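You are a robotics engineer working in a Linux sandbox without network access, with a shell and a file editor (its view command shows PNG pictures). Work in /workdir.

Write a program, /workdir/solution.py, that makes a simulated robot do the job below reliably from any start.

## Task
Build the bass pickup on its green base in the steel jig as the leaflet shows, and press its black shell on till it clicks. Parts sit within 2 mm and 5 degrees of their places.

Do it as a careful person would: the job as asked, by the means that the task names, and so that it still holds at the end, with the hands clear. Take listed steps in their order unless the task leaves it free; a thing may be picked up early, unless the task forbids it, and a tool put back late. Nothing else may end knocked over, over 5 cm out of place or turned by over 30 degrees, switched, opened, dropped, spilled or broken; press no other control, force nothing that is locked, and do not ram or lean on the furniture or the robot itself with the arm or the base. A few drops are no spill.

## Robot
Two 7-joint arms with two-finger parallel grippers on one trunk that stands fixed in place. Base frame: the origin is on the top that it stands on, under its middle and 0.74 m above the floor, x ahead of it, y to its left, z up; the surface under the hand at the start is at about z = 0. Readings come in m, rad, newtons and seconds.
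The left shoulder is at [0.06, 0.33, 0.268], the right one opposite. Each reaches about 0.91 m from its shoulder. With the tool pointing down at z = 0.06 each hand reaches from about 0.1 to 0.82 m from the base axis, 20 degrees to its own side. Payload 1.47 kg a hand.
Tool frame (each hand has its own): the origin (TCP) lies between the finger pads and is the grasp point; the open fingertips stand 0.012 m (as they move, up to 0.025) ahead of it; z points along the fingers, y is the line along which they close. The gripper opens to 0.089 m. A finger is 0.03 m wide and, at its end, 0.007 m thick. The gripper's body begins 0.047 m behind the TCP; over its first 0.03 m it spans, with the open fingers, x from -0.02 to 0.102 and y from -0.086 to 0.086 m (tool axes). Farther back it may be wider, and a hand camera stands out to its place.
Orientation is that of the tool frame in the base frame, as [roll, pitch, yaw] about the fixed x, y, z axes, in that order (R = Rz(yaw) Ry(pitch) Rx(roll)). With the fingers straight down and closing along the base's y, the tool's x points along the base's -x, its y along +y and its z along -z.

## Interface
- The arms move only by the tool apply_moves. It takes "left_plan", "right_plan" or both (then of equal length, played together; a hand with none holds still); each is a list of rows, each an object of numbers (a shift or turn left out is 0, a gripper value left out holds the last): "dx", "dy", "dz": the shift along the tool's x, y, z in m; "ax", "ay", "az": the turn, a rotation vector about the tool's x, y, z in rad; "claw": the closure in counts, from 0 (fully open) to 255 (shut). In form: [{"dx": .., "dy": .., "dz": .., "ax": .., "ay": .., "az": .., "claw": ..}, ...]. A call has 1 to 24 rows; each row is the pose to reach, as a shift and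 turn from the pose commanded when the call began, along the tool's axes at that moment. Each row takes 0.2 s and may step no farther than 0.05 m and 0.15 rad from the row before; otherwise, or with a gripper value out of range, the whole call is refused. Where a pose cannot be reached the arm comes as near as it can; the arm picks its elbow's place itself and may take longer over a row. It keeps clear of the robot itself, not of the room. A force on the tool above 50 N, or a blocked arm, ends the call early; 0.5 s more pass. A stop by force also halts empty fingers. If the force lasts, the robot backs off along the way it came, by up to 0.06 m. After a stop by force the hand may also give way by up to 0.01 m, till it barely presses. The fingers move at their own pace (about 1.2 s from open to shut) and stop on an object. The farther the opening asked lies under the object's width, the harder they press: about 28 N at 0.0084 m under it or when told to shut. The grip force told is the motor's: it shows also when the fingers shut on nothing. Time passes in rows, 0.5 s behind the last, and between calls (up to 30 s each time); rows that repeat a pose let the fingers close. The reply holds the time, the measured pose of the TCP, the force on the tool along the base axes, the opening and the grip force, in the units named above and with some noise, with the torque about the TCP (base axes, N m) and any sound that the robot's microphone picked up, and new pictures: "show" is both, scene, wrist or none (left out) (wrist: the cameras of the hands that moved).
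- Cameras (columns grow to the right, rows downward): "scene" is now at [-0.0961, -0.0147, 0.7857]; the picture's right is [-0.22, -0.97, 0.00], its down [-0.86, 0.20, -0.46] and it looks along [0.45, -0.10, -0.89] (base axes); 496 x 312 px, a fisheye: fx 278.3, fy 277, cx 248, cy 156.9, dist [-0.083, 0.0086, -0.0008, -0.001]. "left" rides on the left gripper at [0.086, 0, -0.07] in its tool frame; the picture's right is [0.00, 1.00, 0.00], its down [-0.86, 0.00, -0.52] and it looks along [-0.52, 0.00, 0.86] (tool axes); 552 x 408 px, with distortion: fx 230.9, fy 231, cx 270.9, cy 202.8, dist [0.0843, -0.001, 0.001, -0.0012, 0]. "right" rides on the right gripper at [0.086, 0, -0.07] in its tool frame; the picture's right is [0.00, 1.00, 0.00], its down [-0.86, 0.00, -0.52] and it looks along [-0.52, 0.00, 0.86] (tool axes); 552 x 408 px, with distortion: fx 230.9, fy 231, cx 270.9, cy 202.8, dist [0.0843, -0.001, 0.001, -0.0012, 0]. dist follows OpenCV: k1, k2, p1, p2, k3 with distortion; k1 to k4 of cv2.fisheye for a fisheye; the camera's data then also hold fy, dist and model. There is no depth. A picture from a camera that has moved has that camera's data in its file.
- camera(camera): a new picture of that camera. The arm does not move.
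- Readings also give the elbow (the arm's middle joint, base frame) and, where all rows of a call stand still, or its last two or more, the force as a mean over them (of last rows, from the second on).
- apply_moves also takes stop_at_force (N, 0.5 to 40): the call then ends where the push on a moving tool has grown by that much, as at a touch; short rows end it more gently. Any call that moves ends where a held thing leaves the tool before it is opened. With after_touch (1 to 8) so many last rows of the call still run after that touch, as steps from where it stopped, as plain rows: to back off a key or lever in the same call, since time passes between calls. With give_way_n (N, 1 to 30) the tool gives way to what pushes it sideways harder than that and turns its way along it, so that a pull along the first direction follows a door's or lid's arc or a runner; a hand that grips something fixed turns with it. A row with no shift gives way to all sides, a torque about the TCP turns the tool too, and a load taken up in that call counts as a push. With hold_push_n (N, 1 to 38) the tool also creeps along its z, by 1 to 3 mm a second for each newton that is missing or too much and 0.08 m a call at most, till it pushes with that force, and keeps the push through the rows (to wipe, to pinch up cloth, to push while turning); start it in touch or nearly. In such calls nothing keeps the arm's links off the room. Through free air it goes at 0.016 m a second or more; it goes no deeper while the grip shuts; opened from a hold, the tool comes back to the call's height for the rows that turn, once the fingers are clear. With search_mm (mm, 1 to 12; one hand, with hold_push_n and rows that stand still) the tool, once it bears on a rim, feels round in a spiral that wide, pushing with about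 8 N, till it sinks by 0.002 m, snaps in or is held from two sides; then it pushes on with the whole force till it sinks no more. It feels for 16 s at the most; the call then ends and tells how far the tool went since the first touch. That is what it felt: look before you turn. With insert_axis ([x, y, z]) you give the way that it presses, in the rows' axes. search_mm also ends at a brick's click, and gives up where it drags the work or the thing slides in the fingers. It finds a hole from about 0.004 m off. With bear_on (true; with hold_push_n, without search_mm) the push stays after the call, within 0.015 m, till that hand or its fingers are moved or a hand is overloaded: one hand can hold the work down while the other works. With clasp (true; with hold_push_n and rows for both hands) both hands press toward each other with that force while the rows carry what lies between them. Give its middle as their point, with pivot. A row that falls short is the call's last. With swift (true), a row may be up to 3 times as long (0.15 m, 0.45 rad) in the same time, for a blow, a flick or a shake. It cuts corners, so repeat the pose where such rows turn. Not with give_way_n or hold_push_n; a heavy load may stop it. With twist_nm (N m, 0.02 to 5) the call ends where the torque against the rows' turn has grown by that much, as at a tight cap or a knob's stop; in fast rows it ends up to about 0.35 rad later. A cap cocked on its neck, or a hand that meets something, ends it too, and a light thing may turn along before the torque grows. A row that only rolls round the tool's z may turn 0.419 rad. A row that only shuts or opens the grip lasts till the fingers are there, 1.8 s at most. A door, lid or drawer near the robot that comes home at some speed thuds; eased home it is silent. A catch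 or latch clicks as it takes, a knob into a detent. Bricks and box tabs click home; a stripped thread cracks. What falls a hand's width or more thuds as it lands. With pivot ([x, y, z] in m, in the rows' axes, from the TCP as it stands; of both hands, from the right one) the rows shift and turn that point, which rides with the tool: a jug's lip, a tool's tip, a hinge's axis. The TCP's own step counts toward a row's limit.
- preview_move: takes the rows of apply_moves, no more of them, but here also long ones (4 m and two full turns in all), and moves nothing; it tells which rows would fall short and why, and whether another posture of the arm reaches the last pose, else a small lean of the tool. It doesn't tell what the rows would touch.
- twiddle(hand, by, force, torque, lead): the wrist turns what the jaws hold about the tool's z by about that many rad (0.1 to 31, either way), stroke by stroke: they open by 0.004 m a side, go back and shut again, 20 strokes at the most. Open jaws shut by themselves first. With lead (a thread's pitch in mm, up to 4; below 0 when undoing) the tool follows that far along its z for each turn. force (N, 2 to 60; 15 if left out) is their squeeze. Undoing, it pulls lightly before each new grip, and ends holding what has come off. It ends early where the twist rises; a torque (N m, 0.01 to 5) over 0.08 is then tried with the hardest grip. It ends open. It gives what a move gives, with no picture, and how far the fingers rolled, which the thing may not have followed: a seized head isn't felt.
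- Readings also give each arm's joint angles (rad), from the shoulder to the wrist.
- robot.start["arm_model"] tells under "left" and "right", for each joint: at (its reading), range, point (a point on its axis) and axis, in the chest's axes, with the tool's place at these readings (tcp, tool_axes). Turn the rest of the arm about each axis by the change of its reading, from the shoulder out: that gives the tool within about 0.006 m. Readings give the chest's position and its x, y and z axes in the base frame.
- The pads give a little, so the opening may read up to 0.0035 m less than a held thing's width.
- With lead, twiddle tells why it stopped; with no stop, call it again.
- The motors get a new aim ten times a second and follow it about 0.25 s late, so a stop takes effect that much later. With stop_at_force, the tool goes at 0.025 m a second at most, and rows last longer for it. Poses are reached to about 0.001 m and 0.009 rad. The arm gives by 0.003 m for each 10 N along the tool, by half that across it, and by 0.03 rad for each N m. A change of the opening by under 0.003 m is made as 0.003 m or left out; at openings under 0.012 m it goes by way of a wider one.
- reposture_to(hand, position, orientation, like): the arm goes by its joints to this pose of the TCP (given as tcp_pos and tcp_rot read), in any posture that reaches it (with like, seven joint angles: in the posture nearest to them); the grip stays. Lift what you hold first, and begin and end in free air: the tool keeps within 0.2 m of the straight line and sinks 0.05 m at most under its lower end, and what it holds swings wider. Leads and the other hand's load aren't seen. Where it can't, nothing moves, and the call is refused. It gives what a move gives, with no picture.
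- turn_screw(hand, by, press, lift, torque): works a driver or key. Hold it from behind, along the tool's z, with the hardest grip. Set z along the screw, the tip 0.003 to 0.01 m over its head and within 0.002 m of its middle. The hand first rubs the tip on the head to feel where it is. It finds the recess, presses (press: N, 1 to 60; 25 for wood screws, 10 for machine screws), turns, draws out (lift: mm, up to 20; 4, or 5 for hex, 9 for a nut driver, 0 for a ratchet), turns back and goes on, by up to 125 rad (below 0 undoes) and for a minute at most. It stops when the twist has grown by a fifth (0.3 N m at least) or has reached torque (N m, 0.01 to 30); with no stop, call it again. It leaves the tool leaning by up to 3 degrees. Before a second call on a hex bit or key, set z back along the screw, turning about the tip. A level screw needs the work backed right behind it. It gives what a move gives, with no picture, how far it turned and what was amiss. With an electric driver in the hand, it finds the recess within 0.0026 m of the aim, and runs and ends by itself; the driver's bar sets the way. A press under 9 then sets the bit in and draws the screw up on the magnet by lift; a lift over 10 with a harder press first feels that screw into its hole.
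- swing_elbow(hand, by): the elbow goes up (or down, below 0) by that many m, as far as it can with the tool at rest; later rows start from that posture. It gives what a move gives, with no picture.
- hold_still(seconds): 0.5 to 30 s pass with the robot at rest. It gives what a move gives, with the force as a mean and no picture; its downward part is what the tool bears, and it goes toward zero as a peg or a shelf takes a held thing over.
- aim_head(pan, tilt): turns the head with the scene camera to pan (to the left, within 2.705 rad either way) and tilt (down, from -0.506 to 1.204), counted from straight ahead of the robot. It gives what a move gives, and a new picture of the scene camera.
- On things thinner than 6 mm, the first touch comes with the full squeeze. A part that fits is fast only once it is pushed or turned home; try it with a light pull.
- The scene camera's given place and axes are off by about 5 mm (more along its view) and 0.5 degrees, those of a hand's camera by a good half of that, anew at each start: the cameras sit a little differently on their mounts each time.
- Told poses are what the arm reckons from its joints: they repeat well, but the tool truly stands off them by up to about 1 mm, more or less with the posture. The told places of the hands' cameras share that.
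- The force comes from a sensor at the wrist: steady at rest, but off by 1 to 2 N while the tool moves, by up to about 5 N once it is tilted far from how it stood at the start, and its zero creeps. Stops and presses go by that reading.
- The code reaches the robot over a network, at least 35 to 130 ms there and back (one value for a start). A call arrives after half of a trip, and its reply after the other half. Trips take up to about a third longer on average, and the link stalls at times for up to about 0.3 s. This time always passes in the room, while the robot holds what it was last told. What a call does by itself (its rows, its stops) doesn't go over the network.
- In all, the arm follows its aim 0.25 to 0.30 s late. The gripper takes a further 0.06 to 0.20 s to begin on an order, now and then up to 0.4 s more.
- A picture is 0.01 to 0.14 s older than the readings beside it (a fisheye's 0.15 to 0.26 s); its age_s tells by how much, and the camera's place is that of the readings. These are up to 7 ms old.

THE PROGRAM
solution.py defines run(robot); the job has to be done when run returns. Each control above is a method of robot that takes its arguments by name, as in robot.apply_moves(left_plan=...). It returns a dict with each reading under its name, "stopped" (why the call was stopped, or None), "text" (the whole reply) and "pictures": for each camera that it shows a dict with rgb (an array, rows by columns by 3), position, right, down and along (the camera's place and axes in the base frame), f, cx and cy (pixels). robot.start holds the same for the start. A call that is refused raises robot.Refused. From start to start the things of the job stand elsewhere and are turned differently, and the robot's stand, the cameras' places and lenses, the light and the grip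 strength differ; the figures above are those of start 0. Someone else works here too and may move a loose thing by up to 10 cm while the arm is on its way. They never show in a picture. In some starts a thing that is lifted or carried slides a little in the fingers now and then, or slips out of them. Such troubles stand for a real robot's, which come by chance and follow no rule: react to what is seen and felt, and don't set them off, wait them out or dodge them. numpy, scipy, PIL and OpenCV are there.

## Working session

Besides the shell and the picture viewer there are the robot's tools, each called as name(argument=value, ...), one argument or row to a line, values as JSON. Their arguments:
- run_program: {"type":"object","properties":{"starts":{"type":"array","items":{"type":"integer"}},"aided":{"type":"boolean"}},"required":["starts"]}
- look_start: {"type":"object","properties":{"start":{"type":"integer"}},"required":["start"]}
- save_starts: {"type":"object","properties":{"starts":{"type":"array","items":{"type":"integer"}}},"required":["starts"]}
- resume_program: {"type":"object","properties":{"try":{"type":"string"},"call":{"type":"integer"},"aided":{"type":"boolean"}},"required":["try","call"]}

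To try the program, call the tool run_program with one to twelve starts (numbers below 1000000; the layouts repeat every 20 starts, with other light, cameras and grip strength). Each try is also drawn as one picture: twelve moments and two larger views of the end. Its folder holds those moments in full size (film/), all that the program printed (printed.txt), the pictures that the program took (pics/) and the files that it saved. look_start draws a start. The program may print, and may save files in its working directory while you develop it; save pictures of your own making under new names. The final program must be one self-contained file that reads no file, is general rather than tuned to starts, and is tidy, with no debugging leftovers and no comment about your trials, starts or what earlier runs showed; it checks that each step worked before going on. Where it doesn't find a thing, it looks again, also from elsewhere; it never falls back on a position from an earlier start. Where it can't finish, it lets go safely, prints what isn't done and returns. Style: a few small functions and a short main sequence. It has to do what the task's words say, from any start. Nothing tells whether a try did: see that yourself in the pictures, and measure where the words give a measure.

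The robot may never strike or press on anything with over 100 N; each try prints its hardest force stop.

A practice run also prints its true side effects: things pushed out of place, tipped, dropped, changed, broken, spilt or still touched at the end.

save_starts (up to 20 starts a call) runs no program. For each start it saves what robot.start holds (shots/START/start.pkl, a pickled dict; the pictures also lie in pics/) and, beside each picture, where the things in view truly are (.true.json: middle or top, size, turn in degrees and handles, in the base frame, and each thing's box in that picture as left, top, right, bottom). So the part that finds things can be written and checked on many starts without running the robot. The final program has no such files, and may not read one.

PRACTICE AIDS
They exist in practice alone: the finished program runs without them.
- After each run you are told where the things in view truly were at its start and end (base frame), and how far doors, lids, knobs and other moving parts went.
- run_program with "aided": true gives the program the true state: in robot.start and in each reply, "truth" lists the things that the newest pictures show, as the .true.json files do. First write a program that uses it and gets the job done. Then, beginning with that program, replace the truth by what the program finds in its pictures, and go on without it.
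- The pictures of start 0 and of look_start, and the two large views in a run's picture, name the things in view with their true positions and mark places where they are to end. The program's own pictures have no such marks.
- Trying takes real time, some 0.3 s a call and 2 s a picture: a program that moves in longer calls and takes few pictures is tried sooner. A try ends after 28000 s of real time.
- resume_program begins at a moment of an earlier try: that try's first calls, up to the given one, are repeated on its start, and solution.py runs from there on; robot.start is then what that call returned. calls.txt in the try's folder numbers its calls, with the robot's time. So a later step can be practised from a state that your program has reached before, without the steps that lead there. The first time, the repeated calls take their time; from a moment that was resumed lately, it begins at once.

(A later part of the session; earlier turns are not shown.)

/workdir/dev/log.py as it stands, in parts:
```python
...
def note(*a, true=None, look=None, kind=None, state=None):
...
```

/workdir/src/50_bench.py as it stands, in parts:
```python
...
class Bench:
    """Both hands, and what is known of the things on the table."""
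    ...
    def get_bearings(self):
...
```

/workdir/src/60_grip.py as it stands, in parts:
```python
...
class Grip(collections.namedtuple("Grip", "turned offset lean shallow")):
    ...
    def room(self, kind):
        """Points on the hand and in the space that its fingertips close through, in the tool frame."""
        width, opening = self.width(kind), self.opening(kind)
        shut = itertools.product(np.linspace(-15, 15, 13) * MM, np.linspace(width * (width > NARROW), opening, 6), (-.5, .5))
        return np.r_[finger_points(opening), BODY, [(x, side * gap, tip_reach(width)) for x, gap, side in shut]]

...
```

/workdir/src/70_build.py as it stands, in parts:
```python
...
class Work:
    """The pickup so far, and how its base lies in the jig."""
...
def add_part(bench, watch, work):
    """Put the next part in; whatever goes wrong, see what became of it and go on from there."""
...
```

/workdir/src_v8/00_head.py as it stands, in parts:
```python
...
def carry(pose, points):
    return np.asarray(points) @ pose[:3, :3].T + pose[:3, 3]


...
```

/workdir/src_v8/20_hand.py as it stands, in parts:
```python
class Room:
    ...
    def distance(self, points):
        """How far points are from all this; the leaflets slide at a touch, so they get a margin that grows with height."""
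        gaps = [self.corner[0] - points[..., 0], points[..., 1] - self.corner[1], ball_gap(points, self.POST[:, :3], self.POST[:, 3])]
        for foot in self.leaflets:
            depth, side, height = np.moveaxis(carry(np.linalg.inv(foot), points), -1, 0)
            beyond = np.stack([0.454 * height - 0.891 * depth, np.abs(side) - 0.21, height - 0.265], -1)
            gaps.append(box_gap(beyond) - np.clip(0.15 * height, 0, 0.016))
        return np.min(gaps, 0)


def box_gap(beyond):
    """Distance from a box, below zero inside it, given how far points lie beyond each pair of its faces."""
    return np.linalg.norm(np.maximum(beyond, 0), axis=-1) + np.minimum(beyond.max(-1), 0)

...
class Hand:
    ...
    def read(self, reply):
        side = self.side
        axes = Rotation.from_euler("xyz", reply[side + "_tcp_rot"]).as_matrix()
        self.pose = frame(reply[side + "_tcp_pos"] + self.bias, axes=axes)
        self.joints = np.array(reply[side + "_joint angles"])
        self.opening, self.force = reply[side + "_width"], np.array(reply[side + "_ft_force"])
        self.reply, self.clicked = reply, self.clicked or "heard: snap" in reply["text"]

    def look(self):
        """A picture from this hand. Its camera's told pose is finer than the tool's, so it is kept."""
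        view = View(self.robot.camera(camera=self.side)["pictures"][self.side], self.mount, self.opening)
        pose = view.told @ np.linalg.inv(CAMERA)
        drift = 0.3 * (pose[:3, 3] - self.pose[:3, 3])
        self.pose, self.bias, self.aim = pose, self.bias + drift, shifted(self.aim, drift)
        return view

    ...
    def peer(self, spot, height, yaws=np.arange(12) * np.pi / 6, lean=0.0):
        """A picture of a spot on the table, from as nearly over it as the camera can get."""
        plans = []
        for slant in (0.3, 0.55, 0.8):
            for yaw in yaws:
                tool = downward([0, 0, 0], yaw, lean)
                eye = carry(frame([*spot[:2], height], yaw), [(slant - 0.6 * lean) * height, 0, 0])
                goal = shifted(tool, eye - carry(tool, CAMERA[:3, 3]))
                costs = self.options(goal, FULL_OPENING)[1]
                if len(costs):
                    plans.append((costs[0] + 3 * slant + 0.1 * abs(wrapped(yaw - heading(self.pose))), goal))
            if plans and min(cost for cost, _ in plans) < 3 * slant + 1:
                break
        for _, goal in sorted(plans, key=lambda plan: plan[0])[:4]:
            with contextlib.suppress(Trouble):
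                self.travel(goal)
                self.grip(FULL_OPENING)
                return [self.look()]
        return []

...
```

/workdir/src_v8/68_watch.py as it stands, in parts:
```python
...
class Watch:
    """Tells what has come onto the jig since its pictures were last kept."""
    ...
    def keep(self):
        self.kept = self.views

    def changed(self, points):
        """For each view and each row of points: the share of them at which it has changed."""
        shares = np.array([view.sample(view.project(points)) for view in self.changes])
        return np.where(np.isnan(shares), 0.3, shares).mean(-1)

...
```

```bash
cd /workdir; cat src/40_parts.py src/50_bench.py src/60_grip.py
```

```text
# ---------------------------------------------------------------- the parts

NONE = np.nan
HOLES = list(itertools.product((-28.5, -9.5, 9.5, 28.5), (-12, 12)))


def base_outline(bare=True):
    base = Outline().box((0, 0), (46.7, 26.15), 14.1, GREEN, -1, pitch=2.5)
    if bare:
        for y, half in ((-12.05, (34.1, 5.4)), (0, (29.1, 6.3)), (12.05, (34.1, 5.4))):
            base.box((0, y), half, (16.9, NONE), LIGHT, 1, pitch=6)
    return base


def pins_outline(*sides):
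    pins = Outline()
    for x, y in itertools.product((-38.5, 38.5), sides):
        pins.rod((x, y, 21), (x, y, 29), 1.36, WARM, -1)
    return pins


def jig_outline(fine=True):
    jig = Outline().box((0, 0), (74.4, 44.3), (11.8, NONE), WARM, 1, pitch=5).join(base_outline(bare=fine))
    return jig.join(pins_outline(-12, 12)) if fine else jig


def leaflet_outline():
    """The leaning card's lower edge and the black drawings of its lower row, by side and height."""
    leaflet = Outline().box((1, 0), (1, 210), 2, WARM, 1, sides=[2], pitch=16)
    shell = np.array([(40, 62), (33, 83), (13, 92), (-48, 70), (-46, 57), (-24, 38)])
    for corners in (shell + (52, 2), shell - (50, 0), np.array([(-110, 37), (-110, 83), (-202, 83), (-202, 37)])):
        for a, b in zip(corners, np.roll(corners, -1, 0)):
            side, height = np.linspace(a, b, 3 + int(np.hypot(*(b - a)) / 8))[1:-1].T
            along = unit(np.array([1.4 * (b - a)[1], (b - a)[0], 0]))
            leaflet.add(np.c_[0.51 * height, side], along, np.cross(UP, along), height[:, None].round(-1), LIGHT, 1)
    return leaflet


def bar_outline(length, width, heights, tone):
    bar = Outline().box((0, 0), (length / 2, width / 2), heights, tone, 1, sides=[1, 3], pitch=2.5)
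    return bar.box((0, 0), (length / 2, width / 2), heights, tone, 1, sides=[0, 2], pitch=0.6)


def coil_outline():
    coil = Outline()
    for x in (-28.5, -9.5, 9.5, 28.5):
        coil.ring((x, 0), 4.86, 12, LIGHT, 1)
    for x in (-38.5, 38.5):
        coil.ring((x, 0), 1.67, 12, LIGHT, 1, count=10)
    return coil


def winding_outline():
    """The copper between the flanges of a coil that stands on its edge."""
    winding = Outline().box((0, 0), (32, 4.55), 22.4, WARM, -1, sides=[1, 3])
    return winding.box((0, 0), (43, 4.55), 13, WARM, -1, sides=[0, 2], pitch=0.6)


def pole_outline():
    return Outline().ring((0, 0), 4.6, 16.5, WARM, 1)


def lying_pole_outline():
    """Only the strip along its top stands out, as its sides mirror the table."""
    pole = Outline().box((0, 0), (8.25, 3), 6.4, WARM, 1, sides=[1, 3], pitch=1.5)
    return pole.box((0, 0), (8.25, 3), 8.8, WARM, 1, sides=[0, 2], pitch=0.7)


def shell_outline():
    return Outline().box((0, 0), (45.5, 26), (22, 0), LIGHT, 1)


def open_shell_outline():
    """A shell on its back, with the table showing through its holes."""
    shell = shell_outline()
    for hole in HOLES:
        shell.ring(hole, 5, 1, LIGHT, -1, count=10)
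    return shell


class Kind:
    """A sort of thing: its size and corner radius in mm, how it looks where it lies and how well that must fit,
    how deep the fingers take it, how it looks over the base, and what stands on it (middle and size of each box)."""

    def __init__(self, name, size, corner, outline=None, least=1, depth=0, over_base=None, raised=()):
        self.name, self.outline, self.least, self.over_base = name, outline, least, over_base or outline
        self.size, self.corner, self.depth = np.array(size) * MM, corner * MM, depth * MM
        self.boxes = np.array([(0, 0, *size), *raised]) * MM
        self.small = max(size) < 20
        along = np.linspace(-.46, .46, 4 if self.small else 12)
        self.inside = np.array(list(itertools.product(along, (-.36, 0, .36), (-.36, .36)))) * self.size


JIG = Kind("jig", (149, 89, 12), 0, jig_outline(), 0.3,
           raised=[(0, 0, 101, 61, 14.5), (0, 0, 88, 44, 16.5), *((x, y, 6, 6, 34) for x in (-38.5, 38.5) for y in (-12, 12))])
BOARD = Kind("board", (90, 170, 6.5), 0, Outline().box((0, 0), (45, 85), (7, 0), WARM, -1, pitch=6), 0.6,
             raised=[(-18, 0, 10, 162, 14), (18, 0, 10, 162, 14)])
STAND = Kind("stand", (140, 72, 11), 0, Outline().box((0, 0), (70, 36), (11, 0), GREEN, 1, pitch=6), 0.6)
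TRAY = Kind("tray", (220, 95, 28), 0, Outline().box((0, 0), (105, 42.5), (28, 0), GREEN, 1, pitch=6), 0.4)
OBSTACLE = Kind("obstacle", (19, 19, 15), 0)
KEEPER = Kind("keeper bar", (66, 9, 7), 0, bar_outline(66, 9, 7, WARM), 0.6, 4, bar_outline(66, 9, (7, 0), GREEN))
FERRITE = Kind("ferrite bar", (56, 11, 7), 0, bar_outline(56, 11, (7, 0), GLOW), 0.6, 4.1, bar_outline(56, 11, (7, 0), GREEN))
COIL = Kind("coil", (87, 23, 12), 11.5, coil_outline(), 0.55, 6)
POLE = Kind("pole piece", (9.5, 9.5, 16.5), 4.75, pole_outline(), 0.45, 7)
LYING_POLE = Kind("lying pole piece", (16.5, 9.5, 9.5), 0, lying_pole_outline(), 0.45, 11)
SHELL = Kind("shell", (92, 52, 22), 0, shell_outline(), 0.6, 13)
FALLEN = {POLE: LYING_POLE,
          KEEPER: Kind("keeper bar on its edge", (66, 7, 9), 0, bar_outline(66, 7, 9, WARM), 0.5, 10),
          FERRITE: Kind("ferrite bar on its edge", (56, 7, 11), 0, bar_outline(56, 7, (11, 0), GLOW), 0.5, 12),
          COIL: Kind("coil on its edge", (87, 12, 23), 0, winding_outline(), 0.8, 7),
          SHELL: Kind("shell on its back", (92, 52, 22), 0, open_shell_outline(), 0.65, 13)}
SHELL_ON_END = Kind("shell on its end", (22, 52, 92), 0)
# What the hand can turn upright, and into what; a coil is too long.
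UPRIGHT = {FALLEN[POLE]: POLE, FALLEN[KEEPER]: KEEPER, FALLEN[FERRITE]: FERRITE, FALLEN[SHELL]: SHELL_ON_END}
# What falls flat when it is let go aslant: what it is then, and its slanting pose from where it comes to lie.
TIPPED = {FALLEN[COIL]: (COIL, frame([0, .015, .004], axes=turn([0.8, 0, 0]))),
          SHELL_ON_END: (SHELL, frame([-.055, 0, .005], axes=turn([0, 0.5, 0])))}


class Thing:
    """A thing in the room; its pose is that of the middle of its foot."""

    def __init__(self, kind, pose, score=1.0):
        self.kind, self.pose, self.score = kind, pose, score

    def distance(self, points, level=False):
        """How far points lie outside the thing and the space under it, or with level, outside its footprint."""
        boxes, corner = self.kind.boxes[:1 if level else None], self.kind.corner
        local = carry(np.linalg.inv(self.pose), points)[..., None, :]
        beside = box_gap(np.abs(local[..., :2] - boxes[:, :2]) - boxes[:, 2:4] / 2 + corner) - corner
        return (beside if level else np.maximum(beside, local[..., 2] - boxes[:, 4])).min(-1)

    def middle(self):
        return carry(self.pose, UP * self.kind.size[2] / 2)

    def top(self):
        return carry(self.pose, UP * self.kind.size[2])

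    def corners(self, margin=0.0):
        signs = np.array(list(itertools.product((-1, 1), repeat=3)))
        return carry(self.pose, signs * (self.kind.size / 2 + margin) + UP * self.kind.size[2] / 2)

    def balls(self):
        centres = np.array(list(itertools.product(np.linspace(-.4, .4, 5), (-.25, .25), [.5]))) * self.kind.size
        return np.c_[carry(self.pose, centres), np.full(10, np.linalg.norm(self.kind.size * [.1, .25, .5]))]

    def has_its_colour(self, view):
        """Whether the view shows its top without strong colour, unless that is copper, and a pole piece's not dark."""
        patch = np.array(list(itertools.product((-.2, 0, .2), (-.2, 0, .2), [1]))) * self.kind.size
        light, green, warm, _ = view.contrast(carry(self.pose, patch))
        plain = abs(green) < 0.25 and (warm < 0.1 and light > -0.85 if self.kind.small else warm < 0.25)
        return plain or self.kind is FALLEN[COIL]

    def matches(self, other):
        return other.kind is self.kind and np.linalg.norm((other.pose - self.pose)[:2, 3]) < 0.012

    def overlaps(self, other):
        spine = np.outer(np.linspace(-1, 1, 9), [max(self.kind.size[0] - self.kind.size[1], 0) / 2, 0, 0])
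        return other.distance(carry(self.pose, spine), level=True).min() < 4 * MM


# ---------------------------------------------------------------- finding things

HALF_TURN = np.arange(60) * np.pi / 60
PLATE_TOP = 11.65 * MM
USUAL_LEVELS = ((SHELL, 0), (FALLEN[SHELL], 0), (COIL, 0), (KEEPER, 14 * MM), (FERRITE, 14 * MM), (POLE, 0), (LYING_POLE, 0))


def fit_jig(views, jig, mount, rough=False):
    """From a guess at the jig's pose and the camera's mount: how well the views can be met, and both as they are then."""
    stages = [(jig_outline(fine=False), (30, 20, 14, 9, 6)), (JIG.outline, (6, 4, 2, 1.5))] if rough else [(JIG.outline, (4, 2, 1.5, 1.5))]
    for outline, reaches in stages:
        corrected = [View(view.lens, mount, FULL_OPENING) for view in views]
        jig, met, change = fit(outline, corrected, jig, [.005, .005, .0001, .002, .002, .05], [.003] * 3 + [.006] * 3, reaches)
        mount = mount + change
    return met, jig, mount


class Bench:
    """Both hands, and what is known of the things on the table."""

    def __init__(self, robot):
        self.robot = robot
        self.hands = right, left = Hand(robot, "right"), Hand(robot, "left")
        right.other, left.other = left, right
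        self.fixed, self.things, self.tries = [], [], []
        self.jig = self.low = self.high = self.last_loss = None
        self.room = right.room = left.room = Room()

    def find_jig_and_leaflet(self):
        """Look with the head's camera; if that fails, move the arms out of its way and look again."""
        for pan, tilt in ((0, 1.1), (0, 1.1), (0.3, 1.0), (-0.3, 1.0), (0, 0.9), (0.6, 1.15), (-0.6, 1.15)):
            view = View(self.robot.aim_head(pan=pan, tilt=tilt)["pictures"]["scene"])
            chart = Chart([view], (0.05, -0.5), (0.75, 0.5), 3 * MM)
            jigs = chart.search(JIG.outline, 0, HALF_TURN - np.pi)
            leaflets = chart.search(leaflet_outline(), 0, np.radians(np.arange(-20, 21)))
            note("scene", [hits[0][0] for hits in (jigs, leaflets) if hits])
            if jigs and leaflets and jigs[0][0] > JIG.least and leaflets[0][0] > 0.42:
                return jigs[0][1], leaflets[0][1]
            for hand in self.hands:
                with contextlib.suppress(Trouble):
                    hand.rise(0.28)
                    self.park(hand)
        raise DeadEnd("the jig and its leaflet were not found")

    def get_bearings(self):
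        jig, leaflet = self.find_jig_and_leaflet()
        self.lay_out(jig, leaflet)
        views = self.calibrate(self.hands[0])
        self.lay_out(self.hands[0].jig, shifted(leaflet, (self.hands[0].jig - jig)[:3, 3] * [1, 1, 0]))
        views += self.sweep(self.hands[0]) + self.calibrate(self.hands[1]) + self.sweep(self.hands[1])
        self.things = self.census(Chart(views, self.low, self.high))
        note("stock", [(t.kind.name[:4], t.pose, t.score) for t in self.things])

    def lay_out(self, jig, leaflet):
        x, y = jig[:2, 3]
        self.jig, self.last_loss, self.fixed = jig, jig[:3, 3], [Thing(JIG, jig)]
        self.room.corner, self.room.leaflets = (x + 0.42, y - 0.555), [leaflet, frame([x + 0.18, y + 0.58, 0])]
        self.low, self.high = np.array([-0.07, y - 0.52]), np.array([x + 0.4, y + 0.5])

    def park(self, hand):
        spot = downward([0.42, -0.36, 0.36], 1.2) if hand.side == "right" else downward([0.2, 0.6, 0.3], -0.5)
        if np.linalg.norm((hand.pose - spot)[:3, 3]) > 0.01:
            hand.travel(spot)

    def overlook(self, hand, turned=0.0, back=0.0):
        """A picture of the jig from close above."""
        yaw = heading(self.jig) + (hand.sense + 1) * np.pi / 2 + turned
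        hand.travel(downward(carry(frame(self.jig[:3, 3], yaw), [-back, 0, 0.08]), yaw))
        hand.grip(FULL_OPENING)
        return hand.look()

    def circle(self, hand, turned):
        """Pictures of the jig from three sides."""
        views = []
        for quarters, back in ((2, 0.04), (1, 0.01), (0, 0.04), (0, 0)):
            with contextlib.suppress(Trouble):
                views.append(self.overlook(hand, turned - hand.sense * quarters * np.pi / 2, back))
        return views

    def calibrate(self, hand):
        """Learn from all round the jig where it stands for this hand and how the camera sits."""
        self.park(hand.other)
        for turned in (0, 0.3, -0.3):
            views = self.circle(hand, turned)
            chart = Chart(views, self.jig[:2, 3] - 0.12, self.jig[:2, 3] + 0.12)
            guesses = chart.search(JIG.outline, 0, heading(self.jig) + np.radians([-3, 0, 3]))[:4]
            fits = [fit_jig(views, guess, np.zeros(6), rough=True) for _, guess in guesses]
            met, jig, mount = max(fits, key=lambda result: result[0], default=(0, None, None))
            if met > 0.42:
                height = hand.touch(carry(jig, [-0.061 * hand.sense, 0, PLATE_TOP]), heading(jig) + np.pi / 2)
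                note("  plate", height * 1000, hand.force)
                hand.rise()
                _, hand.jig, hand.mount = fit_jig(views, shifted(jig, height * (abs(height) < 2 * MM) * UP), mount)
                note("jig", hand.side, len(views), hand.jig, _, hand.mount * 1000)
                return [View(view.lens, hand.mount, FULL_OPENING) for view in views]
        raise DeadEnd(f"the {hand.side} hand's camera did not find the jig")

    def sweep(self, hand):
        """Pictures of this hand's side of the table."""
        x, y = self.jig[:2, 3]
        spots = [(0.16, 0.1), (0.18, 0.29), (x + 0.16, 0.29), (x + 0.15, 0.08)]
        return [view for along, out in spots for view in hand.peer((along, y - hand.sense * out), 0.22, lean=0.35)]

    def census(self, chart, levels=()):
        """The loose things on a chart, at their usual levels and at these; a board, stand or tray is kept as fixed."""
        for kind in (BOARD, STAND, TRAY):
            for score, pose in chart.search(kind.outline, 0, HALF_TURN)[:1]:
                if score > kind.least + 0.15 * any(thing.kind is kind for thing in self.fixed):
                    self.fixed = [thing for thing in self.fixed if thing.kind is not kind] + [Thing(kind, pose, score)]
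        hits = [Thing(kind, pose, score) for kind, z in dict.fromkeys([*USUAL_LEVELS, *levels])
                for score, pose in chart.search(kind.outline, z, [0] if kind is POLE else HALF_TURN) if score > kind.least]
        found = []
        for thing in sorted(filter(self.may_lie, hits), key=lambda hit: (hit.kind.small, -self.merit(hit))):
            if not any(map(thing.overlaps, found)) and any(map(thing.has_its_colour, chart.views)):
                found.append(thing)
        return found

    def merit(self, thing):
        """Of several things seen in one place, the one with the most merit is believed."""
        known = not thing.kind.small and any(map(thing.matches, self.things))
        favour = {POLE: -0.1, FALLEN[SHELL]: 0.2}.get(thing.kind, 0)
        return thing.score + favour + 0.1 * known - 0.3 * min(self.strain_of(thing), 0.6)

    def may_lie(self, thing):
        """Whether a loose part may have its foot there: on the table, the board or the stand."""
        spot = thing.pose[:3, 3]
        under = [other for other in self.fixed if other.distance(spot, level=True) < MM]
        levels = [height for other in under for height in other.kind.boxes[:, 4]] or [0]
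        known = any(other.kind is BOARD for other in self.fixed)
        return (self.on_table(spot) and all(other.kind not in (JIG, TRAY) for other in under)
                and (np.abs(spot[2] - np.array(levels)).min() < 7.5 * MM or not known))

    def on_table(self, spot):
        feet = [np.linalg.norm((spot - hand.chain.shoulder)[:2]) for hand in self.hands]
        return self.room.distance(spot) > 0.005 and min(feet) > 0.08 and spot[1] < self.jig[1, 3] + 0.44

    def revise(self, views, spot, radius, levels):
        """Put what the views show round a spot in place of what was thought to lie there."""
        found = self.census(Chart(views, spot[:2] - radius - 0.05, spot[:2] + radius + 0.05), levels)
        found = [new for new in found if np.linalg.norm((new.pose[:3, 3] - spot)[:2]) < radius
                 and not (new.kind.small and any(new.overlaps(old) for old in self.things if not old.kind.small))]
        self.things = found + [old for old in self.things if not any(new.overlaps(old) for new in found)]
        return found

    def look_round(self, hand, spot, kinds):
        """Look for things round a spot, and for those of these kinds wherever they may have fallen.
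        A keeper bar on its edge passes for one that lies flat."""
        hand.rise()
        levels = [(kind, z) for kind in kinds for z in (0, 7 * MM) if kind is not FALLEN[KEEPER]]
        self.revise(hand.peer(spot, 0.2, lean=0.35), spot, 0.14, levels)

    def tour(self, kinds):
        """Look all over the table, from the last loss outward, and then again from other places."""
        for shift in (0, 0.085):
            x, y = np.meshgrid(*(np.arange(low + 0.09 + shift, high, 0.17) for low, high in zip(self.low, self.high)))
            spots = filter(self.on_table, np.c_[x.ravel(), y.ravel(), 0 * x.ravel()])
            for spot in sorted(spots, key=lambda spot: np.linalg.norm(spot - self.last_loss)):
                hand = self.hands[int(spot[1] > 0)]
                self.park(hand.other)
                yield self.look_round(hand, spot, kinds)

    def candidates(self, kinds):
        """Things of these kinds, the plainest first and each twice at most; when none is left, more are sought.
        A small one that has often been tried in vain may be a mere glint, so it waits till more has been searched."""
        def due(thing):
            wait = thing.kind.small * min(5 * (len(self.tried_on(thing)) - 2), 20)
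            return thing.kind in kinds and sum(map(thing.matches, offered)) < 2 and looks >= wait

        offered = []
        for looks, _ in enumerate(itertools.chain([None], self.tour(kinds))):
            while things := list(filter(due, self.things)):
                offered.append(max(things, key=lambda thing: thing.score - 0.2 * len(self.tried_on(thing))))
                yield offered[-1]

    def tried_on(self, thing):
        """The hands and grips that have been tried on a thing where it lies now."""
        return [(hand, grip) for other, hand, grip in self.tries if thing.matches(other)]

    def others(self, thing):
        return [other for other in self.fixed + self.things if other is not thing]

    def forget(self, thing):
        self.things = [other for other in self.things if other is not thing]

    def strain(self, kind, middles, axes):
        """For each of these places of a part: how far it is from resting on the table and the fixed things, from 0 up."""
        points = kind.inside @ axes.mT + middles[:, None]
        solids = [thing for thing in self.fixed if thing.distance(middles, level=True).min() < 0.05]
        gaps = np.min([thing.distance(points) for thing in solids] + [points[..., 2]], 0)
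        afloat = gaps.reshape(len(middles), 2, -1).min(2).max(1) - 0.14 * kind.size[2] - MM
        return 1.5 * np.clip(-gaps / (2 * MM), 0, 1).mean(1) + 40 * np.maximum(afloat, 0)

    def strain_of(self, thing):
        return self.strain(thing.kind, thing.middle()[None], thing.pose[None, :3, :3])[0]

    def free_spots(self, near):
        """Spots on the table with room round them, the near ones first."""
        x, y = np.meshgrid(np.arange(0.16, 0.5, 0.025), self.jig[1, 3] + np.arange(-0.35, 0.3, 0.025))
        spots = np.c_[x.ravel(), y.ravel(), 0 * x.ravel()]
        gaps = [thing.distance(spots, level=True) for thing in self.fixed + self.things]
        gaps += [np.linalg.norm((spots - hand.chain.shoulder)[:, :2], axis=1) - 0.14 for hand in self.hands]
        room = np.minimum(np.min(gaps + [self.room.distance(spots) - 0.04], 0), 0.09)
        return spots[np.argsort(0.1 * np.linalg.norm(spots - near, axis=1) - room)]


# ---------------------------------------------------------------- picking up

PLAY = 0.012
NARROW = 0.015  # beside a part under this width, the fingers might catch a pin or a pole piece too
STEEP = 1.2  # leaning this far, the hand can take a lying pole piece so as to set it on its end


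class Grip(collections.namedtuple("Grip", "turned offset lean shallow")):
    """A way to hold a thing: turned from its length, offset from its middle, leaning, and by a share less deep."""

    def width(self, kind):
        return kind.size[1] if kind is POLE else np.abs([np.sin(self.turned), np.cos(self.turned)]) @ kind.size[:2]

    def opening(self, kind):
        return self.width(kind) + PLAY * (1 - self.shallow)

    def room(self, kind):
        """Points on the hand and in the space that its fingertips close through, in the tool frame."""
        width, opening = self.width(kind), self.opening(kind)
        shut = itertools.product(np.linspace(-15, 15, 13) * MM, np.linspace(width * (width > NARROW), opening, 6), (-.5, .5))
        return np.r_[finger_points(opening), BODY, [(x, side * gap, tip_reach(width)) for x, gap, side in shut]]

    def pose(self, thing, short=0.0):
        """The tool's pose for this grip, or so far short of it; the hand rolls with a shell that lies aslant."""
        kind, tool = thing.kind, downward([0, 0, 0], heading(thing.pose) + self.turned, self.lean)
        contact = [-0.008 * np.sign(self.lean), 0, tip_reach(self.width(kind))]
        spot = carry(thing.pose, turn(self.turned * UP) @ [self.offset, 0, kind.size[2] / 2])
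        roll = turn(thing.pose[:3, 0] * np.arcsin(thing.pose[2, 1]) * (kind is SHELL))
        _, slant, upright = roll[:, 2] @ thing.pose[:3, :3]
        lower_edge = (upright * kind.size[2] - abs(slant) * kind.size[1]) / 2
        depth = kind.depth * (1 - self.shallow) - 0.007 * abs(np.sin(self.lean))
        return frame(spot, axes=roll) @ shifted(tool, (lower_edge - depth + short) * UP - carry(tool, contact))


def grips(kind):
    """The ways to hold a thing of this kind, and what each costs."""
    along, across = [(0, 0), (np.pi, 0)], [(np.pi / 2, 9), (-np.pi / 2, 9)]
    short = [(0, 0, 0), (.005, 0, .5), (-.005, 0, .5), (.009, 0, 1), (-.009, 0, 1), (.014, 0, 3), (-.014, 0, 3),
             (0, -.3, 3), (0, .3, 5), (0, .6, 6)]
    long = [(share * kind.size[0], lean, 5 * abs(share) + 8 * abs(lean) + 2 * (lean > 0))
            for share in (0, .12, -.12, .24, -.24, .35, -.35) for lean in (0, -.25, .25, .5, .7)]
    if kind is POLE:
        ways = [([(turned, 0) for turned in np.arange(0, 2 * np.pi, np.pi / 12)], short)]
    elif kind is LYING_POLE:
        ways = [(along + across + [(turned + askew, 8) for turned, _ in along for askew in (-0.5, 0.5)], short)]
    else:
        ways = [(along, long), (across * bool(kind.size[0] + PLAY < FULL_OPENING), [(0, 0, 0), (.005, .3, 1), (.005, .6, 2)])]
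    if kind in UPRIGHT:
        offset, turns = {LYING_POLE: (0, along), FALLEN[SHELL]: (-0.02, along)}.get(kind, (0, across))
        yield from ((Grip(turned, offset, STEEP, 0), -12) for turned, _ in turns)
    for turns, holds in ways:
        for (turned, a), (offset, lean, b), (shallow, c) in itertools.product(turns, holds, ((0, 0), (.3, 5), (.5, 9))):
            yield Grip(turned, offset, lean, shallow), a + b + c


def ranked_grips(bench, hands, thing):
    """Hands and grips for a thing, first those that keep well clear of all else and have not been tried on it."""
    others = [other for other in bench.others(thing) if other.distance(thing.middle(), level=True) < 0.2]
    tried, queue = bench.tried_on(thing), []
    for grip, cost in grips(thing.kind):
        points = carry(grip.pose(thing), grip.room(thing.kind))
        gap = min([1] + [other.distance(points).min() for other in others])
        for hand in hands if gap > -1.5 * MM else ():
            again = sum(1 + 2 * (grip.turned == old.turned) + (grip == old) * (20 if grip.lean == STEEP else 2)
                        for user, old in tried if user is hand)
            queue.append((cost + again + 400 * max(0.008 - gap, 0) + 4000 * max(MM - gap, 0) + 0.3, len(queue), False, hand, grip))
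    heapq.heapify(queue)
    while queue:
        cost, number, weighed, hand, grip = heapq.heappop(queue)
        if weighed:
            yield hand, grip
            continue
        pose = grip.pose(thing)
        for effort in hand.options(shifted(pose, CLEAR * UP), grip.opening(thing.kind), pose)[1][:1]:
            reach = np.linalg.norm(pose[:2, 3] - hand.chain.shoulder[:2])
            heapq.heappush(queue, (cost - 0.3 + effort + 3 * abs(reach - 0.35), number, True, hand, grip))


def held(hand, thing, grip):
    """The thing in the tool's frame, squared up between the pads; the opening tells which way up it is."""
    local = Thing(thing.kind, np.linalg.inv(hand.pose) @ thing.pose)
    kind, up, across = thing.kind, unit(local.pose[:3, 2] * [1, 0, 1]), np.array([0, -1, 0])
    by_ends = hand.opening > kind.size[1] + 5 * MM
    if grip.lean == STEEP:
        kind, up = UPRIGHT[kind], np.cross(up, across)
    elif not by_ends:
        kind = min(kind, FALLEN.get(kind, UPRIGHT.get(kind, kind)), key=lambda form: abs(form.size[1] - hand.opening))
    axes = np.c_[np.cross(across, up), across, up] @ turn(by_ends * np.pi / 2 * UP)
    return Thing(kind, frame(local.middle() * [1, 0, 1] - up * kind.size[2] / 2, axes=axes))
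```

```bash
cd /workdir; cat dev/log.py dev/ex19.py dev/torture.py; ls runs | tail -30; ls runs/061_start115 | head -50
```

```text
import pickle, sys, time
LOG = open("log.txt", "w"); TRUTH = {"now": [], "n": 0, "seen": set()}
NAMES = {"jig": "pickup base", "keeper bar": "keeper", "ferrite bar": "ferrite", "coil": "coil", "pole piece": "pole p", "shell": "shell"}
def fmt(v):
    if isinstance(v, np.ndarray) and v.shape == (4, 4):
        e = np.degrees(Rotation.from_matrix(v[:3, :3]).as_euler("xyz"))
        return "<%.1f %.1f %.1f|%.1f %.1f %.1f>" % (*(v[:3, 3] * 1000), *e)
    if isinstance(v, np.ndarray): return "[" + " ".join("%.1f" % x for x in v.ravel()) + "]"
    if isinstance(v, (float, np.floating)): return "%.2f" % v
    if isinstance(v, (list, tuple)): return "(" + " ".join(fmt(x) for x in v) + ")"
    return str(v).replace("\n", " / ")
KINDS = {k.name: k for k in list(globals().values()) if isinstance(k, Kind)}
def save_state(bench, work):
    pack = lambda things: [(t.kind.name, t.pose, t.score) for t in things]
    pickle.dump(dict(hands=[(h.jig, h.mount, h.bias) for h in bench.hands], fixed=pack(bench.fixed), things=pack(bench.things), jig=bench.jig,
                     leaflet=bench.room.leaflets[0], done=[STEPS.index(s) for s in work.done], play=work.play), open("state_%d.pkl" % TRUTH["n"], "wb"))
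def load_state(robot, path):
    S = pickle.load(open(path, "rb")); bench, work = Bench(robot), Work()
    for h, (jig, mount, bias) in zip(bench.hands, S["hands"]):
        h.jig, h.mount, h.bias = jig, mount, bias; h.read(robot.start); h.aim = h.pose
    bench.lay_out(S["jig"], S["leaflet"])
    bench.fixed, bench.things = ([Thing(KINDS[k], p, s) for k, p, s in S[n]] for n in ("fixed", "things"))
    work.done, work.play = [STEPS[i] for i in S["done"]], S["play"]
    return bench, work
def note(*a, true=None, look=None, kind=None, state=None):
    if state: save_state(*state)
    s = " ".join(fmt(v) for v in a)
    if true is not None:
        T = [t for t in TRUTH["now"] if NAMES.get(true[0].name, "pole p") in t["name"]]
        if T:
            t = min(T, key=lambda t: np.linalg.norm(np.array(t["centre"][:2]) - true[1][:2, 3]))
            d = true[1][:3, :3].T @ (np.r_[t["centre"][:2], t["foot_top_z"][0]] - true[1][:3, 3]) * 1000
            s += " TRUE %s yaw %.0f tilt %s" % (fmt(d), (t["yaw"] - np.degrees(heading(true[1])) + 90) % 180 - 90, t.get("tilt"))
    if look is not None:
        seen = {}
        for c in ("left", "right", "scene"):
            look.robot.camera(camera=c)
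            for t in TRUTH["now"]:
                if NAMES.get(kind.name, "pole p") in t["name"]: seen[tuple(t["centre"])] = t
        s += " " + str([(t["centre"], t["foot_top_z"][0], t["yaw"], t["tilt"]) for t in seen.values() if t["tilt"] > 1 or not kind.small or tuple(t["centre"]) not in TRUTH["seen"] and abs(t["centre"][2] - 0.03) > 0.0015])
    print("%d %s" % (TRUTH["n"], s), file=LOG, flush=True)
_print = print
def print(*a, **k):
    _print(*a, **k)
    if "file" not in k: _print("%d !!" % TRUTH["n"], *a, file=LOG, flush=True)
_run = run
def run(robot):
    PICS = []
    def wrap(name):
        f = getattr(robot, name)
        def g(**k):
            try: r = f(**k)
            except robot.Refused as e:
                note("  REFUSED", k.get("hand"), np.array(k.get("position", [0])) * 1000, k.get("like"), str(e)[:40]); raise
            TRUTH["n"] += 1
            if r.get("pictures"):
                TRUTH["now"] = r.get("truth", [])
                if TRUTH["n"] < 60: TRUTH["seen"] |= {tuple(t["centre"]) for t in TRUTH["now"]}
                PICS.append((TRUTH["n"], {c: {a: b for a, b in p.items() if a != "rgb"} for c, p in r["pictures"].items()}, TRUTH["now"]))
            if name != "preview_move" and (r.get("stopped") and "stop_at_force" not in k and "search_mm" not in k and "left the tool" not in r["stopped"] or "out of reach" in r["text"]):
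                side = k.get("hand") or ("left" if "left_plan" in k else "right")
                note("  STOP", name, side, np.array(r[side + "_tcp_pos"]) * 1000, r[side + "_joint angles"], (r["stopped"] or "out of reach")[:110])
            for l in r["text"].split("\n"):
                if "heard" in l: note("  HEARD", name, l)
            return r
        setattr(robot, name, g)
    for name in ("camera", "aim_head", "apply_moves", "reposture_to", "hold_still", "preview_move"): wrap(name)
    try: _run(robot)
    finally:
        pickle.dump(PICS, open("truth.pkl", "wb")); _print("calls", TRUTH["n"], "pics", len(PICS), "cpu", round(time.process_time()))


def run(robot):
    bench, work = load_state(robot, "/workdir/runs/061_start120/state_772.pkl")
    watch = Watch(bench)
    for h in bench.hands: h.rise()
    watch.look(); watch.keep()
    bench.last_loss = np.array([.1, -.05, 0])
    try:
        add_part(bench, watch, work)
    except (DeadEnd, Trouble, Slip) as t: print("END", t)
_insert = insert
RNG = np.random.default_rng(int(__import__("time").time() * 1000) % 100000)
DROPS = collections.Counter()
CHANCE = {"keeper bar": .7, "ferrite bar": .8, "coil": .8, "pole piece": 0.3, "shell": 1}
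def insert(hand, work, step):
    DROPS[step] += 1
    if DROPS[step] == 1 and RNG.random() < CHANCE[step.kind.name]:
        where = RNG.choice(["lift", "way", "near", "over", "low"], p=[.0, .05, .45, .3, .2])
        pose = shifted(work.seated(hand, step).pose @ np.linalg.inv(hand.load.pose), (CLEAR - step.place[2]) * UP)
        way = (hand.pose - pose)[:3, 3]
        if where in ("way", "near"):
            s = RNG.random() if where == "way" else min(1, RNG.uniform(0.003, .045) / np.linalg.norm(way))
            pose = frame(pose[:3, 3] + s * way, axes=turn(s * wrapped(heading(hand.pose) - heading(pose)) * UP) @ pose[:3, :3])
        if where != "lift": hand.travel(pose)
        if where == "low": hand.move(shifted(pose, (step.rim + .004 - CLEAR) * RNG.uniform(.4, 1) * UP))
        note("DROP", where, np.linalg.inv(hand.jig) @ hand.pose @ hand.load.pose)
        hand.load = None
        hand.grip(hand.opening + 0.008)
        raise Slip("dropped on purpose")
    _insert(hand, work, step)
056_start106
057_start171
057_start172
057_start173
057_start174
057_start175
057_start176
057_start177
057_start178
057_start179
057_start180
057_start181
057_start182
058_start173
058_start176
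059_start110
060_start110
061_start112
061_start113
061_start114
061_start115
061_start116
061_start117
061_start118
061_start119
061_start120
061_start126
061_start127
061_start129
062_start120
calls.txt
film
film.png
log.txt
pics
printed.txt
solution.py
state_1088.pkl
state_1118.pkl
state_1154.pkl
state_1186.pkl
state_1218.pkl
state_1249.pkl
state_1280.pkl
state_1310.pkl
state_1409.pkl
state_149.pkl
state_316.pkl
state_382.pkl
state_60.pkl
state_850.pkl
truth.pkl
```

```bash
cd /workdir; cp -r src src_v9; python - <<'E'
import re
def sub(path, a, b):
    s = open(path).read(); assert s.count(a) == 1, (path, a, s.count(a)); open(path, "w").write(s.replace(a, b))
sub("src/20_hand.py", """        return np.min(gaps, 0)

""", """        return np.min(gaps, 0)

    def hides(self, spot, eye):
        return self.distance(np.linspace(spot, eye, 20)[6:]).min() < 0.008

""")
sub("src/20_hand.py", "                if len(costs):\n", "                if len(costs) and not self.room.hides([*spot[:2], 0], eye):\n")
E
cat > dev/ex20.py <<'E'


_shows = Watch.shows
def ends(self, thing):
    tops = np.array([list(itertools.product(np.linspace(*s, 9), np.linspace(-.3, .3, 5), [1])) for s in [(-.3, .3), (-.46, -.38), (.38, .46)]]) * thing.kind.size
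    return self.changed(carry(thing.pose, tops))
_accept = accept
def accept(bench, watch, work, kind):
    ok = _accept(bench, watch, work, kind)
    if ok:
        e = ends(watch, bench.fixed[-1]); note("ENDS", kind.name, e.mean(0) * 10, e.T * 10)
    return ok
def run(robot):
    bench, work = Bench(robot), Work()
    watch = Watch(bench)
    bench.get_bearings(); watch.look(); watch.keep()
    while len(work.done) < 3: add_part(bench, watch, work)
E
./mk.sh dev/ex20.py; sed -n 1,152p src/30_view.py | head -90
```

```text
1670 solution.py
# ---------------------------------------------------------------- pictures

LIGHT, GREEN, WARM, GLOW = range(4)
FAINT = np.array([0.06, 0.025, 0.025, 0.035], np.float32)  # changes of these tones that barely make an edge
PLAIN = np.array([0.08, 0.08, 0.045, 0.06])  # and those that make a plain one
CAMERA = frame([0.086, 0, -0.07], axes=turn([0, -0.5435, 0]) @ turn(np.pi / 2 * UP))


class View:
    """A picture and its camera; mount is the correction to the camera's told pose."""

    def __init__(self, picture, mount=np.zeros(6), opening=None):
        self.rgb, self.lens = picture["rgb"], picture
        self.told = frame(picture["position"], axes=np.transpose([picture[k] for k in ("right", "down", "along")]))
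        self.camera = stepped(self.told, mount)
        red, green, blue = np.moveaxis(cv2.GaussianBlur(self.rgb.astype(np.float32), (0, 0), 0.7), -1, 0)
        total = red + green + blue + 30
        light, warm = np.log(total), 3 * (red - blue) / total
        self.tones = np.dstack([light, 3 * (2 * green - red - blue) / total, warm, warm + 0.2 * light])
        for side in () if opening is None else (-1, 1):
            corners = [[x, side * (opening / 2 + y), tip_reach(opening) - z] for y, z in FINGER for x in (-.015, .015)]
            self.hide(carry(self.told @ np.linalg.inv(CAMERA), corners))

    def hide(self, corners):
        """Leave out the part of the picture that a body with these corners covers."""
        mask = np.zeros(self.rgb.shape[:2], np.uint8)
        cv2.fillConvexPoly(mask, cv2.convexHull(self.project(corners).round().astype(np.int32)), 1)
        self.tones[mask > 0] = np.nan

    def pixels(self, points):
        """Where points, given in the camera's axes, fall in the picture; far outside if unseen."""
        x, y, z = np.moveaxis(points, -1, 0)
        k = self.lens["dist"]
        if self.lens["model"] == "fisheye":
            radius = np.hypot(x, y) + 1e-9
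            angle = np.arctan2(radius, z)
            scale = angle * np.polyval([*k[3::-1], 1], angle ** 2) / radius
            u, v = x * scale, y * scale
        else:
            x, y = x / np.maximum(z, 1e-3), y / np.maximum(z, 1e-3)
            r2 = np.minimum(x * x + y * y, 4)
            scale = np.polyval([k[4], k[1], k[0], 1], r2)
            u = x * scale + 2 * k[2] * x * y + k[3] * (r2 + 2 * x * x)
            v = y * scale + 2 * k[3] * x * y + k[2] * (r2 + 2 * y * y)
        return np.stack([self.lens["f"] * u + self.lens["cx"], self.lens["fy"] * v + self.lens["cy"]], -1)

    def project(self, points):
        return self.pixels(carry(np.linalg.inv(self.camera), points))

    def sample(self, pixels):
        """The tones at these pixels; not a number where the picture doesn't tell."""
        pixels = np.clip(np.nan_to_num(pixels, nan=-9), -9, 9999).astype(np.float32)
        return cv2.remap(self.tones, pixels[..., 0], pixels[..., 1], cv2.INTER_CUBIC, borderValue=[np.nan] * 4)

    def contrast(self, points):
        """How the tones at those of these points that are seen differ from the tones of the whole picture."""
        seen = np.ma.masked_invalid(self.sample(self.project([points]))[0])
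        return np.ma.median(seen, 0).filled(np.nan) - np.nanmedian(self.tones[::8, ::8], (0, 1))


class Outline:
    """Points on a thing's edges, given in mm. Across each edge, outward, a tone rises (sign 1) or
    falls (-1). An edge lies at one height where it is turned from the eye, at another where it faces it."""

    def __init__(self):
        self.rows = np.zeros((0, 13))

    def add(self, points, along, across, heights, tone, sign, radius=0):
        columns = [(points, 2), (heights, 2), (radius, 1), (along, 3), (across, 3), (tone, 1), (sign, 1)]
        rows = np.hstack([np.broadcast_to(value, (len(points), width)) for value, width in columns])
        self.rows = np.r_[self.rows, rows * ([MM] * 5 + [1] * 8)]
        return self

    def box(self, centre, half, *looks, sides=range(4), pitch=3):
        for side in sides:
            across, along = turn(side * np.pi / 2 * UP).T[:2]
            length = half[1 - side % 2] - 1.5
            spots = np.linspace(-length, length, int(2 * length / pitch) + 2)
            self.add(centre + across[:2] * half + np.outer(spots, along[:2]), along, across, *looks)
        return self

    def ring(self, centre, radius, *looks, count=24, arc=(0, 2 * np.pi)):
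        angles = np.interp(np.arange(count) + 0.5, [0, count], arc)
        outward = np.c_[np.cos(angles), np.sin(angles), 0 * angles]
        return self.add(centre + radius * outward[:, :2], np.cross(UP, outward), outward, *looks)

    def rod(self, a, b, radius, tone, sign, count=8):
        spots = np.linspace(a, b, count)
        for side in (radius, -radius):
            self.add(spots[:, :2], unit(spots[1] - spots[0]), 0, spots[:, 2:], tone, sign, side)
```

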